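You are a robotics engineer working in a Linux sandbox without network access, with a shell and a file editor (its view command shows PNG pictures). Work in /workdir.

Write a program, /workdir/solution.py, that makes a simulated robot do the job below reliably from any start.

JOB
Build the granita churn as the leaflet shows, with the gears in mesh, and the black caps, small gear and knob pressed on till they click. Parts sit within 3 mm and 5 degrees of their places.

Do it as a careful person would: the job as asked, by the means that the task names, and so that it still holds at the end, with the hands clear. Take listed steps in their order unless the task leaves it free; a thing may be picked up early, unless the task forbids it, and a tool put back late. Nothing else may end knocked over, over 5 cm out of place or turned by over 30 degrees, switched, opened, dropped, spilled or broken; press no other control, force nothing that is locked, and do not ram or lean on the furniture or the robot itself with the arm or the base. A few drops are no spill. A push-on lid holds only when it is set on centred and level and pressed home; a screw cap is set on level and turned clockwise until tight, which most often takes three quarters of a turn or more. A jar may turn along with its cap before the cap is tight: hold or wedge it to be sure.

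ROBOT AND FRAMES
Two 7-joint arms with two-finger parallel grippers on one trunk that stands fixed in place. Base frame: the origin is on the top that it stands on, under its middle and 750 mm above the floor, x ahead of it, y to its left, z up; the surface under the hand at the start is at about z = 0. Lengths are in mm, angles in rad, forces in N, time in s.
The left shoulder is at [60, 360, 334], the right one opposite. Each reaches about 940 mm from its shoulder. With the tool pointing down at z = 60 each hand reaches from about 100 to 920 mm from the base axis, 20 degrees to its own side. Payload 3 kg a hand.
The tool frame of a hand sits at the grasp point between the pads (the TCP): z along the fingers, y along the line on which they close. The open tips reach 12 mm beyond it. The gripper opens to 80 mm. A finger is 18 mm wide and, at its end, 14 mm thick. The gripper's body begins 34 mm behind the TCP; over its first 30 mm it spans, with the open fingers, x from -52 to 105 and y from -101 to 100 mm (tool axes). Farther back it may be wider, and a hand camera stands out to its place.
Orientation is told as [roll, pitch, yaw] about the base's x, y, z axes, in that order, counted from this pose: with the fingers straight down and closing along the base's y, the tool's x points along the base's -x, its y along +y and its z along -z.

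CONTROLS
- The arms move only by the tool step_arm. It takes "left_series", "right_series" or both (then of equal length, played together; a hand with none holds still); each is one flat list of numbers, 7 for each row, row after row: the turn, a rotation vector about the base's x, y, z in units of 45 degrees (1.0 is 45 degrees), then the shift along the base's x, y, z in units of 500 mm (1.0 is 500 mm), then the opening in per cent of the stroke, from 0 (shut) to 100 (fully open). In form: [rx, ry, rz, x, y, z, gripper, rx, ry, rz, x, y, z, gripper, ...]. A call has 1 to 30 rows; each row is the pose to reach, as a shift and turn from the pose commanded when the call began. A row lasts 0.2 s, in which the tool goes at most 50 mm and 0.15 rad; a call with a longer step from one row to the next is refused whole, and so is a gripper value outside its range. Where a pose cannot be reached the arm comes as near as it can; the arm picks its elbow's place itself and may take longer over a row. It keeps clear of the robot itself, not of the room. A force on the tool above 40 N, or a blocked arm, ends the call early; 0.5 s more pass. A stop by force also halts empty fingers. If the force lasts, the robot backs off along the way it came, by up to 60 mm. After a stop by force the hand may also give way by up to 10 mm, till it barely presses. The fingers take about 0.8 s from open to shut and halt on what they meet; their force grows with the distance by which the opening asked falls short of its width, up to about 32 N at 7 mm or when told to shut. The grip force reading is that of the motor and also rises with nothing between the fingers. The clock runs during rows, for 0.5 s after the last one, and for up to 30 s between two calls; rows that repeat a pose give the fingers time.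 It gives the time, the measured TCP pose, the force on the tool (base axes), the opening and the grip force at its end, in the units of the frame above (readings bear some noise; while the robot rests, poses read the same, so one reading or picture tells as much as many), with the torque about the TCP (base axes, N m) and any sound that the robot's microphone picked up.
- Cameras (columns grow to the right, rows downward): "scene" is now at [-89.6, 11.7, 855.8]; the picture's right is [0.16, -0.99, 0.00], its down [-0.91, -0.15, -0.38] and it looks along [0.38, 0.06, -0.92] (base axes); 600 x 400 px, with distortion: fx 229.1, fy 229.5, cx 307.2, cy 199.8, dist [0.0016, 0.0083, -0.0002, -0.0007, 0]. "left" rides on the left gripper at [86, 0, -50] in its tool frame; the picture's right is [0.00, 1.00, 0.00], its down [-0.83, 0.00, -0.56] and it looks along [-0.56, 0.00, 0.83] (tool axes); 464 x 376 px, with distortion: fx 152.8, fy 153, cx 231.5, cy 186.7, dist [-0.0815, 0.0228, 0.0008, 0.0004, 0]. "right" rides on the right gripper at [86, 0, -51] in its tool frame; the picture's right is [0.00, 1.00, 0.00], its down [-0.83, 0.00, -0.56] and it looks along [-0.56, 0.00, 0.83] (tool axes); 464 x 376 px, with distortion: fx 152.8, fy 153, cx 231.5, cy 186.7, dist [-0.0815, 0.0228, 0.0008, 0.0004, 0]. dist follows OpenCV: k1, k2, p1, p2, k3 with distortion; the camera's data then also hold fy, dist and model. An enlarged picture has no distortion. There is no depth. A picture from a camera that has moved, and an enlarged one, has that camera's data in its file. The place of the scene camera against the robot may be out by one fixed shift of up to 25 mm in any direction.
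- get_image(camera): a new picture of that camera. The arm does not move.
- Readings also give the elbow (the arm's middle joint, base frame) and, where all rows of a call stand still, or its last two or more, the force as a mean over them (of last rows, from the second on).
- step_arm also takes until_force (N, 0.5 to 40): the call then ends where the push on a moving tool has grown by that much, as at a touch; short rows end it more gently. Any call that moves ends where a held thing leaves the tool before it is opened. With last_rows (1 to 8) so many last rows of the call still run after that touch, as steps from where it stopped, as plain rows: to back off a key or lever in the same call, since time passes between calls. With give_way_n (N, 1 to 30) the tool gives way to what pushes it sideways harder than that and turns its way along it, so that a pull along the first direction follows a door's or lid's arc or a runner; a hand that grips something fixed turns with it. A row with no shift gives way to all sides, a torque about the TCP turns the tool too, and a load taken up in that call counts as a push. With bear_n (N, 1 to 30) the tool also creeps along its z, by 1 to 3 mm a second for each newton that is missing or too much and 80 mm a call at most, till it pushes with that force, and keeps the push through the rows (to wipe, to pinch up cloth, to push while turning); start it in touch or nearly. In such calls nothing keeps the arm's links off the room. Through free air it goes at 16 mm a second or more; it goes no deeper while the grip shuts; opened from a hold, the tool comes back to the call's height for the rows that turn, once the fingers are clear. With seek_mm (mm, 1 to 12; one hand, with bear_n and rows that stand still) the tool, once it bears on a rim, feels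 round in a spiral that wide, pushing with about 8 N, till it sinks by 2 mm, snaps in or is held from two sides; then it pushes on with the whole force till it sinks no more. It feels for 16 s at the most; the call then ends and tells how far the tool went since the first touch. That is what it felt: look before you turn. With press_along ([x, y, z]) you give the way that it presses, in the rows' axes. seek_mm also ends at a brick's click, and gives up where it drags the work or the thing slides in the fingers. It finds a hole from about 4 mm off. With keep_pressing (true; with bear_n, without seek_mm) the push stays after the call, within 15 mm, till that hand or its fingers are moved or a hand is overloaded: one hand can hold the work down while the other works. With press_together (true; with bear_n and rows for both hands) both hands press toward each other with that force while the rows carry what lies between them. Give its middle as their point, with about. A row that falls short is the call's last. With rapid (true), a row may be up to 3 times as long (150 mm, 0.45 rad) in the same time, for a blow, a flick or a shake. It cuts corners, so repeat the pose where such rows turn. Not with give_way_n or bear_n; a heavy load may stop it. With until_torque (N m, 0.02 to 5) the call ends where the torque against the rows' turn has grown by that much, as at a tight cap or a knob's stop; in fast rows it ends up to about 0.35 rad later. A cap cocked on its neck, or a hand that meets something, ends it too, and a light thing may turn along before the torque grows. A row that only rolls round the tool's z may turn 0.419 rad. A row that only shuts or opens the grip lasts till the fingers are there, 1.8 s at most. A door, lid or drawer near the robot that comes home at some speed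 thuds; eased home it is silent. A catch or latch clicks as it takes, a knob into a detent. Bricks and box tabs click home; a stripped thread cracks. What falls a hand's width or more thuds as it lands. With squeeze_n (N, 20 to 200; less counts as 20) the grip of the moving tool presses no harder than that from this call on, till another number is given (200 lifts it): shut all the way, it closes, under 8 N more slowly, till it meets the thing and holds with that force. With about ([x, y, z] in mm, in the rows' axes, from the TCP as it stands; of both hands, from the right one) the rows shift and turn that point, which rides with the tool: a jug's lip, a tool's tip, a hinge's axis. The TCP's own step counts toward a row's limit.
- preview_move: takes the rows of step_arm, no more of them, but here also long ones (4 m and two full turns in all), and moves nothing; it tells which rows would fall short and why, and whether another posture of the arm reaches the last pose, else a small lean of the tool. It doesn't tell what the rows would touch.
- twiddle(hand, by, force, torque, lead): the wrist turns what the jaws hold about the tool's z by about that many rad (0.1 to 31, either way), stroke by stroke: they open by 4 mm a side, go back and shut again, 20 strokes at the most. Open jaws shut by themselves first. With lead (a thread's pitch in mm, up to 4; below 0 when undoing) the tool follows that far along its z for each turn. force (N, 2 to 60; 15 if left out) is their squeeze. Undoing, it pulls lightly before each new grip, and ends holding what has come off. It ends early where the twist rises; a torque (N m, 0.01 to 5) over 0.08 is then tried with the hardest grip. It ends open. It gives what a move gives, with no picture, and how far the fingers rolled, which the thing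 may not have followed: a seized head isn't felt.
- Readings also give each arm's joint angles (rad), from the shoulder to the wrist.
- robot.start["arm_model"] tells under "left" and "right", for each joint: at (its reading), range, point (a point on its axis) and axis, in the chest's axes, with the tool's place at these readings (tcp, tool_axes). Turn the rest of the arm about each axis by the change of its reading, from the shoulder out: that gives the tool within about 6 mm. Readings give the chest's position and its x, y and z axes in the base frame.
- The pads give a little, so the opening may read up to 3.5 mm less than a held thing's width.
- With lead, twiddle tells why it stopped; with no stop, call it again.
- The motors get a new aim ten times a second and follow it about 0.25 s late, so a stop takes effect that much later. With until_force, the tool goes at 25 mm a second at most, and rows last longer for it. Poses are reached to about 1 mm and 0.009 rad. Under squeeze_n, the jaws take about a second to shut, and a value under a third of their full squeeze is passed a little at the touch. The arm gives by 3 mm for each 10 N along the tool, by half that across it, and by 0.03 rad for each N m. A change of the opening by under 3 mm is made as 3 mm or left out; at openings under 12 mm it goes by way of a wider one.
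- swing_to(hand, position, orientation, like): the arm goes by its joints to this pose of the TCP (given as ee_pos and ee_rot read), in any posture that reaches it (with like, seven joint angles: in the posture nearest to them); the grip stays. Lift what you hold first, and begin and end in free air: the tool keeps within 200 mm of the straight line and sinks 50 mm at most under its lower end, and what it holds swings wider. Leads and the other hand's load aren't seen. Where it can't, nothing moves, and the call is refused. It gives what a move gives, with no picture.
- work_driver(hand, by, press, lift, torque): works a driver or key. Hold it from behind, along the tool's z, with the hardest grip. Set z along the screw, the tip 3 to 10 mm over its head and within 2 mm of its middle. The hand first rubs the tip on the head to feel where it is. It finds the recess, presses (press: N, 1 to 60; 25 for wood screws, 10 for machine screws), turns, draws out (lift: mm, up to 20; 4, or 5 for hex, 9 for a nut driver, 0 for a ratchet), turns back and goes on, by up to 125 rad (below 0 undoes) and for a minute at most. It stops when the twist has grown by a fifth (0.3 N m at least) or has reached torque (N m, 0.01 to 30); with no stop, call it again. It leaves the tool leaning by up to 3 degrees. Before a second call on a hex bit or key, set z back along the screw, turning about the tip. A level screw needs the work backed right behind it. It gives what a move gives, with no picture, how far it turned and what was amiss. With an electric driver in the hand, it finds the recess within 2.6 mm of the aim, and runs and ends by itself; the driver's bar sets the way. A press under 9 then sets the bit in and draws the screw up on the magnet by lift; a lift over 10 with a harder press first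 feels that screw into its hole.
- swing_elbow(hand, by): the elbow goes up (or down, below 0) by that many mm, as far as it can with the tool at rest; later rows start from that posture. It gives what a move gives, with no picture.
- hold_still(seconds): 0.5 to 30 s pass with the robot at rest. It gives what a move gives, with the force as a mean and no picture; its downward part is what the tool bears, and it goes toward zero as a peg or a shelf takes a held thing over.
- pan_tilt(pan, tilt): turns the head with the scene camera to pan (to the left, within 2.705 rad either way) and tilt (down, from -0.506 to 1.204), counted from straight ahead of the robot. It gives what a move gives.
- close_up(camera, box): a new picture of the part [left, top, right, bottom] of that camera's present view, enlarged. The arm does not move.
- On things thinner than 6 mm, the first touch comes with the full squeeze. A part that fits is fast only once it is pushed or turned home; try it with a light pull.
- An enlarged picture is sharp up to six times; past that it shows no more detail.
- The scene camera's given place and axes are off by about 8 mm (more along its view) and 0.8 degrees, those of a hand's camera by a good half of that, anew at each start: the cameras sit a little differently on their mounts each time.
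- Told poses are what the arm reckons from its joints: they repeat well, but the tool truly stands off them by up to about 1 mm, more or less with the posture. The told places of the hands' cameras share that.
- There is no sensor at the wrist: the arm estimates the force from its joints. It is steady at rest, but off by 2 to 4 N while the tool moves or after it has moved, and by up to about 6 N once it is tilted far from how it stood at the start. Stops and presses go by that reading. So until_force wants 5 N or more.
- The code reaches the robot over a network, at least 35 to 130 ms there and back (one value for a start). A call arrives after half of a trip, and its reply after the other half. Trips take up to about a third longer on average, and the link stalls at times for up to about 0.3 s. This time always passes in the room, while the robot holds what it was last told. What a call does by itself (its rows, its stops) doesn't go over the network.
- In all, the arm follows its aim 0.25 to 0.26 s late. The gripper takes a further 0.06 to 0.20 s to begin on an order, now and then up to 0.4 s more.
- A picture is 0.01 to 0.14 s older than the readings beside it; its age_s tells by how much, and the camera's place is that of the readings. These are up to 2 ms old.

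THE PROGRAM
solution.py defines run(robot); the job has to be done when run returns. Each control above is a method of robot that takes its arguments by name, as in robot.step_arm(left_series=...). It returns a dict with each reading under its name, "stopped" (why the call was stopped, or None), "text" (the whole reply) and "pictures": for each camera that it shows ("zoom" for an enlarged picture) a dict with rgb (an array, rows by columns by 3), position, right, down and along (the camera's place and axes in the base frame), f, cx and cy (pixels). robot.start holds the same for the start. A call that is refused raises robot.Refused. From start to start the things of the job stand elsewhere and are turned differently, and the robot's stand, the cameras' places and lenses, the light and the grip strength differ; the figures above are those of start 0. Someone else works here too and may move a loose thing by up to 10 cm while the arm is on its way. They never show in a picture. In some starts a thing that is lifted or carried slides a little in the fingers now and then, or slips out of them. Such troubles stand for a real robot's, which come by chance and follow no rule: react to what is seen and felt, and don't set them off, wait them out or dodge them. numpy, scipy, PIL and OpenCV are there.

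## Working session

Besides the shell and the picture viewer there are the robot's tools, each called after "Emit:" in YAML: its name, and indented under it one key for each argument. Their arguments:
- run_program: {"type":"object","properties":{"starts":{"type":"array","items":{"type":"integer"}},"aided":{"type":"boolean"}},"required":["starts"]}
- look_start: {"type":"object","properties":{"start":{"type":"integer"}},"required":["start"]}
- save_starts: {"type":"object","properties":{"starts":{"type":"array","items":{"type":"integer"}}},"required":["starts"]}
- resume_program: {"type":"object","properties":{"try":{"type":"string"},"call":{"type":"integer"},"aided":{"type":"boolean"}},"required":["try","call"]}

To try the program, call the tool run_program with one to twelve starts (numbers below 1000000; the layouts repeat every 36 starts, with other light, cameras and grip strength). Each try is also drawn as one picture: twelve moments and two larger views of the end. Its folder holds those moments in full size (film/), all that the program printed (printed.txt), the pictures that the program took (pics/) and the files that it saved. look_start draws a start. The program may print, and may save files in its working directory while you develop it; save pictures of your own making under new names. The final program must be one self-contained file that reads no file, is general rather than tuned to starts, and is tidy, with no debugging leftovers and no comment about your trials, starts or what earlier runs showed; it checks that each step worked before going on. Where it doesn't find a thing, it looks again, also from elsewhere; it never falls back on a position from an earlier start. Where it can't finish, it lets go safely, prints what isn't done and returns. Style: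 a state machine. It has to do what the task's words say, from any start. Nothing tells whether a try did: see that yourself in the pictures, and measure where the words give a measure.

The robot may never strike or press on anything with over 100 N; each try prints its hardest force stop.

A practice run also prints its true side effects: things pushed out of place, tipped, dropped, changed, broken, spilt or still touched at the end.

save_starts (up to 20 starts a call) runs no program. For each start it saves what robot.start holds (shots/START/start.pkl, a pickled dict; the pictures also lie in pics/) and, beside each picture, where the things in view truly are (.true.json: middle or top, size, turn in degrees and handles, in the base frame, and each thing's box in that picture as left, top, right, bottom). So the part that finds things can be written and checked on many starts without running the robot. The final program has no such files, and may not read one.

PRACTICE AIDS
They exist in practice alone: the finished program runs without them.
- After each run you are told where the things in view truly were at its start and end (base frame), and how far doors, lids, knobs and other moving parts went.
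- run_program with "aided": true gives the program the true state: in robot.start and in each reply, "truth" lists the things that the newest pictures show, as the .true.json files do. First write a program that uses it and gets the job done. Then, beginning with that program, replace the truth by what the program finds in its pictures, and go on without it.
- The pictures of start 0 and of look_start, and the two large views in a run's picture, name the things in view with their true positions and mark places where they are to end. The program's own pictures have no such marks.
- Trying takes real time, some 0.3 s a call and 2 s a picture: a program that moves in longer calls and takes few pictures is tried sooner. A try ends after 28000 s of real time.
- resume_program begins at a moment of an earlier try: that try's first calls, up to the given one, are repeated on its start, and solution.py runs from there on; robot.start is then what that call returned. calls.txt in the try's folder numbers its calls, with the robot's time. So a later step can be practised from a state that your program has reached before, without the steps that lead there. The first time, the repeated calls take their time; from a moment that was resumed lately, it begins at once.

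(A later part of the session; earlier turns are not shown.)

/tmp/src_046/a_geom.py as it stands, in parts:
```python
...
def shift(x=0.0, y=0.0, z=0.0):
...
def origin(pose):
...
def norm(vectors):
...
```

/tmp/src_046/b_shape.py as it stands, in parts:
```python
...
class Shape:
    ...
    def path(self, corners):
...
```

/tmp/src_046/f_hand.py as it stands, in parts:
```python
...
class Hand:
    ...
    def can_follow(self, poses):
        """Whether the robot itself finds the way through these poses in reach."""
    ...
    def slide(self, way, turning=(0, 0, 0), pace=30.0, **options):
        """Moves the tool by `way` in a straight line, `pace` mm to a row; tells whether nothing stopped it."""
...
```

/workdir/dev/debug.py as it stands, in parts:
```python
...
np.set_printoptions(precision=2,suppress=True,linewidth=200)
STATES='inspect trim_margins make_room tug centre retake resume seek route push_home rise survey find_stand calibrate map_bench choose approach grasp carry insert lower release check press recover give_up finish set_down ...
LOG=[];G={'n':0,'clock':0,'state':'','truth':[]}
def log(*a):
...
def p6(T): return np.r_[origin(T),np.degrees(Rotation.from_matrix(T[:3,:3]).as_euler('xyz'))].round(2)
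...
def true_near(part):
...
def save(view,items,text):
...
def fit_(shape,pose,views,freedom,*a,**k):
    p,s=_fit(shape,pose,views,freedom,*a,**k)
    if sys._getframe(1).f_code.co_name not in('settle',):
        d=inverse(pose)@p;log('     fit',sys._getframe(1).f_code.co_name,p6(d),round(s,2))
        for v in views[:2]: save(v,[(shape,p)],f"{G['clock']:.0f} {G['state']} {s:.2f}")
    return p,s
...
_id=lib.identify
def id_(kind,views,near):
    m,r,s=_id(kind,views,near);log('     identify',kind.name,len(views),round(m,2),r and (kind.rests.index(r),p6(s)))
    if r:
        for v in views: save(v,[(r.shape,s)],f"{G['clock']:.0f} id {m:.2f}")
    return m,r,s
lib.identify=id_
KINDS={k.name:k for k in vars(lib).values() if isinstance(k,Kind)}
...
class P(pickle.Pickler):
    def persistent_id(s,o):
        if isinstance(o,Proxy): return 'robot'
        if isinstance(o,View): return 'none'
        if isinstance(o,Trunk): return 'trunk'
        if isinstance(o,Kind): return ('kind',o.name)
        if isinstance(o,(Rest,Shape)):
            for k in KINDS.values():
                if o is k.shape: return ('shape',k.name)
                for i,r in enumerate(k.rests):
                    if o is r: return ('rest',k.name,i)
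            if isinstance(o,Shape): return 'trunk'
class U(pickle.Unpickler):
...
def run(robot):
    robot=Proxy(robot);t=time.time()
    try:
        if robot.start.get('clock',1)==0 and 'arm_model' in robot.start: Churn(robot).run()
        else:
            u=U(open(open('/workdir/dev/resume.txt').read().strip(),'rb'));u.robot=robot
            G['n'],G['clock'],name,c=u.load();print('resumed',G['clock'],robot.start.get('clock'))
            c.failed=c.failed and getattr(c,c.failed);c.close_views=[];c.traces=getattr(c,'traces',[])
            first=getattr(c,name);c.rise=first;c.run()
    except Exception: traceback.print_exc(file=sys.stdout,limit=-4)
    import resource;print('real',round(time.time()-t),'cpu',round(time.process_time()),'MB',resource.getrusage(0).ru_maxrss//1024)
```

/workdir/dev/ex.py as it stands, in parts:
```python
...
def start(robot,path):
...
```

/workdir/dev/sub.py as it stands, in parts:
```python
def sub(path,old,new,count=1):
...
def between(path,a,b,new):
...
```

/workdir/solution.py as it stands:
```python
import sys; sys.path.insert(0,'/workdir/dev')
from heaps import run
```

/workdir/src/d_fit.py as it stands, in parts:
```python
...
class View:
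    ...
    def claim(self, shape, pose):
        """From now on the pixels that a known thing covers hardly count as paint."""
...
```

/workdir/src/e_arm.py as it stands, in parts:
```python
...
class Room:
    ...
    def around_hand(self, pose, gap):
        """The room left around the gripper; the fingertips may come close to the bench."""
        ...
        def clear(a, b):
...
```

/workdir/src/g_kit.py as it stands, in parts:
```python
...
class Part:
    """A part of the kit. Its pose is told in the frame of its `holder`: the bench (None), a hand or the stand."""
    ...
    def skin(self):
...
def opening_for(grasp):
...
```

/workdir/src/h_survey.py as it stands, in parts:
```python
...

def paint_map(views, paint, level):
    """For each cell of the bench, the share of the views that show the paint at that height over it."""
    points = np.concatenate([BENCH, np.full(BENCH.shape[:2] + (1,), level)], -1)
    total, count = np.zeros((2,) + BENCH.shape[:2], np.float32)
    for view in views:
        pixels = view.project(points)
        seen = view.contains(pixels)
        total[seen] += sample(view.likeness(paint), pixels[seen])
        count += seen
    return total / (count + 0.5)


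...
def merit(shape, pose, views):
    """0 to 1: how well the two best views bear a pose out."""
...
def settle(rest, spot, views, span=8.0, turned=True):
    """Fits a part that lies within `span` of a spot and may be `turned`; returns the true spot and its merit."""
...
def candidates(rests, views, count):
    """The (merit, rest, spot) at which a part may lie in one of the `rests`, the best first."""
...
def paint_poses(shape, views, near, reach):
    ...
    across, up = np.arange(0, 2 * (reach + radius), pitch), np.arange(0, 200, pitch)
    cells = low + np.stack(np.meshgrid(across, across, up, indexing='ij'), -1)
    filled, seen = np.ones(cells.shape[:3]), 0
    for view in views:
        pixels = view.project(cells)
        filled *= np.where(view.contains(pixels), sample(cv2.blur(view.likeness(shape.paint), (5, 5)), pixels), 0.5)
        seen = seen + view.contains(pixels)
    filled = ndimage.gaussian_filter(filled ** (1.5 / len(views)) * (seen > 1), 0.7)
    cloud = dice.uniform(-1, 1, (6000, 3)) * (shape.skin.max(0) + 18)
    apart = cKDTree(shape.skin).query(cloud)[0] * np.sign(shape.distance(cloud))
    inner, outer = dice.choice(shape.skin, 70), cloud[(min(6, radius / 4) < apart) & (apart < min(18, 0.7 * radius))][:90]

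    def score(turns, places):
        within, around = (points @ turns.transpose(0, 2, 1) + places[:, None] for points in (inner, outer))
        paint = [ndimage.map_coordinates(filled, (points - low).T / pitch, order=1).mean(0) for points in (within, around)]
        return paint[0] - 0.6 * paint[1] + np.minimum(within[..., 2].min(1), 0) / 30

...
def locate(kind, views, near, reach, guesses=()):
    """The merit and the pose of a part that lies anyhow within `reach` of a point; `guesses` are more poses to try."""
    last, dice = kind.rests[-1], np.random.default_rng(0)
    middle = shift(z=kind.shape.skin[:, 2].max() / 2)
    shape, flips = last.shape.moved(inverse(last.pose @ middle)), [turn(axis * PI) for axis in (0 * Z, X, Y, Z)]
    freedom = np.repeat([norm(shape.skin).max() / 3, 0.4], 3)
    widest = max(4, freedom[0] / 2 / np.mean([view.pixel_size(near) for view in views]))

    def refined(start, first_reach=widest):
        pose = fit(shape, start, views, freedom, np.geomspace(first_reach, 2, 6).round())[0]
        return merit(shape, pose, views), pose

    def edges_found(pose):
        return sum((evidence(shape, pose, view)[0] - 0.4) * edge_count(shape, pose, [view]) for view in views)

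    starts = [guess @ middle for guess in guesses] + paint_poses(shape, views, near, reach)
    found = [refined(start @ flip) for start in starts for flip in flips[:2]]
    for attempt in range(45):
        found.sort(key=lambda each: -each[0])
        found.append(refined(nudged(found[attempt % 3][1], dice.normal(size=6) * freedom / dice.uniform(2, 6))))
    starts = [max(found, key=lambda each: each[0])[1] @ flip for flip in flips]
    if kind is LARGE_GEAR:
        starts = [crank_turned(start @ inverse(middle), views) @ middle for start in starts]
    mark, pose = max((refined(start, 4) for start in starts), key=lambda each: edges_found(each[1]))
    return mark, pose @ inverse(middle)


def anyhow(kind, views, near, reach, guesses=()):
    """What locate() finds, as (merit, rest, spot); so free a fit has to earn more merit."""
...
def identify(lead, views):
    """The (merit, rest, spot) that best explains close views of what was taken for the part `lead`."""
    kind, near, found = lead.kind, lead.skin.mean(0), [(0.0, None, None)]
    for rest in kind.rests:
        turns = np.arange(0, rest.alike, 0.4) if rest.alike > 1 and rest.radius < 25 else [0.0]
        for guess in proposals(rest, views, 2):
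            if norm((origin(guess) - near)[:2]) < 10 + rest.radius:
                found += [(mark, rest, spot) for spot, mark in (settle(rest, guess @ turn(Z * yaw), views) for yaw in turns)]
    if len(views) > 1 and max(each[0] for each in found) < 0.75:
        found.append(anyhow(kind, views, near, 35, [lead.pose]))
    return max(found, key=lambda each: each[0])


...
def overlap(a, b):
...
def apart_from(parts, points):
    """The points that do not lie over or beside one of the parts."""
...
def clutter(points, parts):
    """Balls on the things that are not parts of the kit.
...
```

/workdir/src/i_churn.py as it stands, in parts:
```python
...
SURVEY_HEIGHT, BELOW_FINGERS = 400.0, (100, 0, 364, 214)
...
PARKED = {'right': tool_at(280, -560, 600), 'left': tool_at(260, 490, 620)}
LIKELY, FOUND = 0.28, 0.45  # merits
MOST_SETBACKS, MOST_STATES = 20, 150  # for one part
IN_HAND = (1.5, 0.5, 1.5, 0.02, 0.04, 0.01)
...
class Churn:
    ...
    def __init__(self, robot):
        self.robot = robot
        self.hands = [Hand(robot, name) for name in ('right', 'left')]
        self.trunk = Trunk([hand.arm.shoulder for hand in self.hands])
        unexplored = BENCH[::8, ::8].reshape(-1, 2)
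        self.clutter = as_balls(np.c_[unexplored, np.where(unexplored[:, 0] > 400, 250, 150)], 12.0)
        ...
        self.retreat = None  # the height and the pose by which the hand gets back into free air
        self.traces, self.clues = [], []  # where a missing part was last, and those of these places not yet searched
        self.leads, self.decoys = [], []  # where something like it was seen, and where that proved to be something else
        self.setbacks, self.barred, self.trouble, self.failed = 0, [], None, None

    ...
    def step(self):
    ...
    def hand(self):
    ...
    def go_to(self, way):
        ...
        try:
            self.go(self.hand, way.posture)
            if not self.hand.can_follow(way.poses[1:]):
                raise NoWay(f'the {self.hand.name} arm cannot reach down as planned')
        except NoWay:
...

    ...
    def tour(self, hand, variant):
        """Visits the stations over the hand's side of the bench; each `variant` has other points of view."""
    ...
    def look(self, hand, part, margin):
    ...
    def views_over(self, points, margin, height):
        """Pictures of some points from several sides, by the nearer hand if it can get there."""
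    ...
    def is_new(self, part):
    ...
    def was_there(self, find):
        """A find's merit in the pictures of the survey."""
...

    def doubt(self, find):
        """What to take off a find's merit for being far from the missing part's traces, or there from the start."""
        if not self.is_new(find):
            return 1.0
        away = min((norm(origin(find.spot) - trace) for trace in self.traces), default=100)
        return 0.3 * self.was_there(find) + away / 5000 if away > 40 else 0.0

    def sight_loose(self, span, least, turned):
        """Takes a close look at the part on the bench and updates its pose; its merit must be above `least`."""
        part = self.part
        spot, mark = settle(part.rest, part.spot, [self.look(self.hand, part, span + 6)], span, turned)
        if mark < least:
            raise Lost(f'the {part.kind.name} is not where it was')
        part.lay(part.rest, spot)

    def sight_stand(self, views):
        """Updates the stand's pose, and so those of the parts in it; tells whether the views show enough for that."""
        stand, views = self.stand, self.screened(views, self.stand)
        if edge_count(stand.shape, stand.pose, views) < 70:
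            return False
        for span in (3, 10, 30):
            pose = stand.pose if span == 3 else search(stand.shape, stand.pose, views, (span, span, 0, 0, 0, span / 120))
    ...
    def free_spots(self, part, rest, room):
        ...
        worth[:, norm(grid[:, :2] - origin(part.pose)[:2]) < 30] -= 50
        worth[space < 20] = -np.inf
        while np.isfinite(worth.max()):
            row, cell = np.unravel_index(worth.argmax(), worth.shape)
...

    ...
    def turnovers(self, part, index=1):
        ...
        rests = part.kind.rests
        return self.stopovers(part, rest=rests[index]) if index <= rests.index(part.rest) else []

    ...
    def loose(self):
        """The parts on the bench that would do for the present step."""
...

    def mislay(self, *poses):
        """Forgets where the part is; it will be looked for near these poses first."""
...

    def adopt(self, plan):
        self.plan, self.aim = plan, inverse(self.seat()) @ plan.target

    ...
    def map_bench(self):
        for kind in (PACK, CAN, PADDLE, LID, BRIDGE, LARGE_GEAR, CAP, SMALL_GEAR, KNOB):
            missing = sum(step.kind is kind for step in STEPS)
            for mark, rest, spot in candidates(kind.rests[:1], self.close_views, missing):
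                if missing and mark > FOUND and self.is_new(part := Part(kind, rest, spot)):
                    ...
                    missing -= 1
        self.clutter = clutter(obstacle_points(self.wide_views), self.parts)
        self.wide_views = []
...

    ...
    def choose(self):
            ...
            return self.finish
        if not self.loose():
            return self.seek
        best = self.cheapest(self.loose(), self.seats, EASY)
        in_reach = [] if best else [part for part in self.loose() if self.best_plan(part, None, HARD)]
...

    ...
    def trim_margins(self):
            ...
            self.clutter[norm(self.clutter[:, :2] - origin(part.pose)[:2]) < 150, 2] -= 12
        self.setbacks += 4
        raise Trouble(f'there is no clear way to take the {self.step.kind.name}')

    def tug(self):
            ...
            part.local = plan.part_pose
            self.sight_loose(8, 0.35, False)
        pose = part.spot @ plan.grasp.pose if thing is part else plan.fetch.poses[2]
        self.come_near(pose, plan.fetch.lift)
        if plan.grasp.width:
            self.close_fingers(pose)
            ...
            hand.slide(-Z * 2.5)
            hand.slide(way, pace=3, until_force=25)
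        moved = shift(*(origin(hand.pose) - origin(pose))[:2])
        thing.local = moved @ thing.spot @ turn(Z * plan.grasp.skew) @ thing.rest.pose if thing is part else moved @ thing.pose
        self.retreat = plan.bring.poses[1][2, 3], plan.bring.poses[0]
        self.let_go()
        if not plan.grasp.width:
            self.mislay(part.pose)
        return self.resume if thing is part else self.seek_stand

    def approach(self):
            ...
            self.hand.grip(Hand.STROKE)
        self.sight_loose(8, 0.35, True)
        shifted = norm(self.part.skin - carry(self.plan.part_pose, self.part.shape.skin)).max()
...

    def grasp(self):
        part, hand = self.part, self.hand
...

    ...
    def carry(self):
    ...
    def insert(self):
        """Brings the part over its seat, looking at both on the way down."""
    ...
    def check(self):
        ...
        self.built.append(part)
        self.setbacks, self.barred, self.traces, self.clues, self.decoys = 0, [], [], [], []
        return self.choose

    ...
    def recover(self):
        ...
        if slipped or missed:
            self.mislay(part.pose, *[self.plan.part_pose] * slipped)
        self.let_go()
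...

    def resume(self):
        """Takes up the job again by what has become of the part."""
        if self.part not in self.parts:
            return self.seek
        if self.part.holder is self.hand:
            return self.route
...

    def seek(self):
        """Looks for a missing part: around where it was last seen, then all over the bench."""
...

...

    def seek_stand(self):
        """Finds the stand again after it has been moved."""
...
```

```bash
cd /workdir && python3 - <<'EOF'
import sys;sys.path.insert(0,'dev')
from sub import *
S='src/h_survey.py';C='src/i_churn.py'
sub(S,'''    middle = shift(z=kind.shape.skin[:, 2].max() / 2)
''','''    out = norm(kind.shape.skin[:, :2])
    bulk = kind.shape.skin[out > 0.7 * out.max(), 2]
    middle = shift(z=(bulk.min() + bulk.max()) / 2)
''')
sub(S,'''(shape.skin.max(0) + 18)''','''(np.abs(shape.skin).max(0) + 18)''')
sub(C,'MOST_SETBACKS, MOST_STATES = 20, 150','MOST_SETBACKS, MOST_STATES = 36, 200')
sub(C,'LIKELY, FOUND = 0.28, 0.45  # merits','LIKELY, FOUND, SURE = 0.28, 0.45, 0.75  # merits')
sub(C,'LIKELY, FOUND, SURE = 0.28, 0.45, 0.75  # merits\n','')
sub(S,'''def paint_map(''','''LIKELY, FOUND, SURE = 0.28, 0.45, 0.75  # merits


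def paint_map(''')
sub(S,'for each in found) < 0.75:','for each in found) < SURE:')
sub(C,'''        self.traces, self.clues = [], []  # where a missing part was last, and those of these places not yet searched
''','''        self.traces = collections.defaultdict(list)  # where the missing parts of each kind were last
        self.clues = []  # those of these places that are still to be searched
''')
sub(C,'''            if not self.hand.can_follow(way.poses[1:]):''','''            if not self.hand.can_follow(between(*way.poses[1:], 5)):''')
between(C,'''    def doubt(self, find):''','''    def sight_loose(''','''    def doubt(self, find):
        """What to take off a find's merit for being far from the missing part's traces, or there from the start."""
        away = min((norm(origin(find.spot) - trace) for trace in self.traces[find.kind.name]), default=100)
        return 0.3 * self.was_there(find) + away / 5000 if away > 40 else 0.0

    def sifted(self, views):
        """The views, less those known parts in them that could be taken for the one that is sought."""
        for part in self.parts:
            if part.shape.paint.tint == self.step.kind.shape.paint.tint and (
                    part.holder or part is self.stand or settle(part.rest, part.spot, views, 4, False)[1] > FOUND):
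                for view in views:
                    view.claim(part.shape, part.pose)
        return views

    def strayed(self):
        """Whether the part lies too far from where it was planned for."""
        part, grasp = self.part, self.plan.grasp
        room = self.room(self.hand, without=part).around_hand(part.spot @ grasp.pose, opening_for(grasp))
        return norm(part.skin - carry(self.plan.part_pose, part.shape.skin)).max() > (4 if room > 1 else 0.8)

''')
sub(C,'''        worth[space < 20] = -np.inf
''','''        for trace in itertools.chain(*self.traces.values()):
            worth[:, norm(grid - trace) < 150] -= 60
        worth[space < 20] = -np.inf
''')
sub(C,'''if index <= rests.index(part.rest) else []''','''if index <= rests.index(part.rest.plain) else []''')
between(C,'''    def mislay(self''','''    def adopt(''','''    def missing(self, kind):
        return sum(step.kind is kind for step in STEPS) - sum(part.kind is kind for part in self.parts)

    def mislay(self, part, *poses):
        """Forgets where a part is; it will be looked for where it seemed to be, and then near these poses."""
        self.traces[part.kind.name][:0] = [origin(pose) * (1, 1, 0) for pose in (part.pose, *poses)]
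        self.parts.remove(part)

''')
between(C,'''            missing = sum(step.kind is kind for step in STEPS)
''','''        self.clutter = clutter(''','''            for mark, rest, spot in candidates(kind.rests[:1], self.close_views, self.missing(kind)):
                if self.missing(kind) and mark > FOUND and self.is_new(part := Part(kind, rest, spot)):
                    self.parts.append(part)
''')
sub(C,'''        if not self.loose():
            return self.seek
''','''        if not self.loose():
            return self.start_search
''')
sub(C,'self.setbacks += 4\n','self.setbacks += 6\n')
sub(C,'''            self.sight_loose(8, 0.35, False)
        pose =''','''            self.sight_loose(8, 0.35, False)
            if self.strayed():
                return self.replan
        pose =''')
sub(C,'''            hand.slide(way, pace=3, until_force=25)
''','''            hand.slide(way, pace=3, until_force=25)
            hand.slide(Z * 6)
''')
sub(C,'''        if not plan.grasp.width:
            self.mislay(part.pose)
''','''        if part.propped or not plan.grasp.width:
            self.mislay(part)
''')
between(C,'''        self.sight_loose(8, 0.35, True)''','''    def grasp(self):''','''        self.sight_loose(8, 0.55 if self.part.propped else 0.35, self.part.kind is not PACK)
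        return self.replan if self.strayed() else self.grasp

    def replan(self):
        self.setbacks, self.retreat = self.setbacks + 1, None
        return self.choose

''')
sub(C,'''self.setbacks, self.barred, self.traces, self.clues, self.decoys = 0, [], [], [], []''','''self.setbacks, self.barred = 0, []''')
sub(C,'''self.mislay(part.pose, *[self.plan.part_pose] * slipped)''','''self.mislay(part, *[self.plan.part_pose] * slipped)''')
sub(C,'''        if self.part not in self.parts:
            return self.seek
''','''        if self.part not in self.parts:
            return self.start_search
''')
between(C,'''    def seek(self):''','''    def seek_stand(''','''    def start_search(self):
        self.clues, self.decoys = self.traces[self.step.kind.name][:3], []
        return self.seek

    def seek(self):
        """Looks for a missing part: around where it was last seen, then, if the job cannot go on, all over the bench."""
        kind, clue = self.step.kind, self.clues[:1]
        if clue:
            views = self.views_over(self.clues.pop(0), 170, 300)
        elif self.loose():
            return self.choose
        else:
            self.setbacks, self.decoys = self.setbacks + 3, self.decoys[-3:]
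            views = [hand.look(BELOW_FINGERS) for hand in self.hands for _ in self.tour(hand, self.setbacks)]
        found = candidates(kind.rests, self.sifted(views), 3)
        if clue and len(views) > 1 and all(mark < SURE for mark, _, _ in found):
            found.append(anyhow(kind, views, clue[0], 190))
        finds = [(mark, Part(kind, rest, spot)) for mark, rest, spot in found if mark > LIKELY]
        finds = sorted(((mark - self.doubt(find), find) for mark, find in finds), key=lambda each: -each[0])
        self.leads = [(mark, find) for mark, find in finds if mark > LIKELY]
        return self.inspect

    def inspect(self):
        """Takes a close look at the likeliest lead, to tell whether it is the part and how it lies."""
        kind = self.step.kind
        leads = [lead for lead in self.leads if all(norm(origin(lead[1].spot) - decoy) > 20 for decoy in self.decoys)]
        if not leads:
            return self.seek
        first_mark, lead = leads[0]
        views = self.sifted(self.views_over(lead.skin[::10], 25, lead.skin[:, 2].max() + 130))
        mark, rest, spot = identify(lead, views)
        if mark < 0.36 or mark - self.doubt(part := Part(kind, rest, spot)) + max(first_mark - mark, 0) / 3 < FOUND:
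            self.decoys.append(origin(lead.spot))
            self.setbacks += 1
            return self.inspect if len(self.decoys) % 2 else self.seek
        for other in self.parts[1:]:
            if other.holder is None and overlap(other, part) and merit(other.shape, other.pose, views) < FOUND:
                self.mislay(other)
        self.parts.append(part)
        if self.was_there(part) > LIKELY:
            self.clutter = apart_from([part], self.clutter)
        self.leads = [each for each in leads[1:] if not overlap(each[1], part)]
        if self.missing(kind):
            return self.inspect
        self.traces[kind.name].clear()
        return self.choose

''')
sub('dev/debug.py',"STATES='inspect ","STATES='replan start_search inspect ")
between('dev/debug.py','def id_(','lib.identify=id_','''def id_(lead,views):
    kind=lead.kind;m,r,s=_id(lead,views);log('     identify',kind.name,len(views),round(m,2),r and (kind.rests.index(r.plain),'PROPPED' if r is not r.plain else '',p6(s@r.pose)),r and true_near(Part(kind,r,s))[:120])
    if r:
        for v in views: save(v,[(r.shape,s)],f"{G['clock']:.0f} id {m:.2f}")
    return m,r,s
_any=lib.anyhow
def any_(kind,*a):
    m,r,s=_any(kind,*a);log('     anyhow',round(m,2),kind.rests.index(r.plain),'PROPPED' if r is not r.plain else '',p6(s@r.pose));return m,r,s
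lib.anyhow=any_
''')
sub('dev/debug.py',"""            if isinstance(o,Shape): return 'trunk'""","""            if o is G['churn'].trunk.shape: return 'trunk'""")
sub('dev/debug.py',"c.traces=getattr(c,'traces',[])","c.traces=c.traces if isinstance(c.traces,dict) else collections.defaultdict(list,{c.step.kind.name:c.traces})")
sub('dev/debug.py',"if sys._getframe(1).f_code.co_name not in('settle',):","if sys._getframe(1).f_code.co_name not in('settle','refined'):")
EOF
grep -n "traces\|mislay\|self.seek\b" src/i_churn.py; cd dev; timeout 300 python3 loc3.py "large gear" can lid
```

```text
38:        self.traces = collections.defaultdict(list)  # where the missing parts of each kind were last
186:        """What to take off a find's merit for being far from the missing part's traces, or there from the start."""
187:        away = min((norm(origin(find.spot) - trace) for trace in self.traces[find.kind.name]), default=100)
311:        for trace in itertools.chain(*self.traces.values()):
436:    def mislay(self, part, *poses):
438:        self.traces[part.kind.name][:0] = [origin(pose) * (1, 1, 0) for pose in (part.pose, *poses)]
572:            self.mislay(part)
782:            self.mislay(part, *[self.plan.part_pose] * slipped)
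795:        self.clues, self.decoys = self.traces[self.step.kind.name][:3], []
796:        return self.seek
821:            return self.seek
828:            return self.inspect if len(self.decoys) % 2 else self.seek
831:                self.mislay(other)
838:        self.traces[kind.name].clear()
182.9 can lead 0/2 0.44 | 0.35 rest 1  err 66.5 tilt 90/48 grasps 154 9s
186.3 can lead 0/2 0.74 | 0.69 rest 1 PROP err 1.5 tilt 52/51 grasps 139 10s
188.0 lid lead 0/5 0.79 | 0.49 rest 0 PROP err 1.6 tilt 179/180 grasps 0 8s
188.8 can lead 0/3 0.73 | 0.65 rest 1 PROP err 0.7 tilt 52/52 grasps 139 10s
189.1 e gear lead 0/2 0.85 | 0.77 rest 0 PROP err 0.4 tilt 160/160 grasps 0 23s
189.2 lid lead 0/4 0.81 | 0.60 rest 0 PROP err 1.1 tilt 179/180 grasps 0 6s
189.8 can lead 0/8 0.82 | 0.83 rest 0 PROP err 0.1 tilt 16/16 grasps 576 10s
192.1 e gear lead 0/2 0.61 | 0.51 rest 0 PROP err 13.1 tilt 124/59 grasps 0 28s
194.1 lid lead None/4  | 0.84 rest 0 PROP err 1.6 tilt 10/10 grasps 2088 10s
196.2 lid lead 0/3 0.75 | 0.51 rest 0 PROP err 0.3 tilt 180/180 grasps 0 10s
196.6 can lead 0/5 0.72 | 0.73 rest 0 PROP err 0.5 tilt 2/2 grasps 576 11s
```

```bash
cd /workdir && cat dev/build.sh && cat dev/stub.py && cat dev/mode.txt && cat dev/drops.txt && wc -l src/*.py
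```

```text
#!/bin/bash
cd /workdir && cat src/*.py > solution.py && python3 -c "import ast;ast.parse(open('solution.py').read())" && wc -l solution.py
import sys; sys.path.insert(0,'/workdir/dev')
from debug import run
full
   102 src/a_geom.py
   149 src/b_shape.py
   192 src/c_parts.py
   302 src/d_fit.py
   213 src/e_arm.py
   198 src/f_hand.py
   292 src/g_kit.py
   279 src/h_survey.py
   877 src/i_churn.py
  2604 total
```

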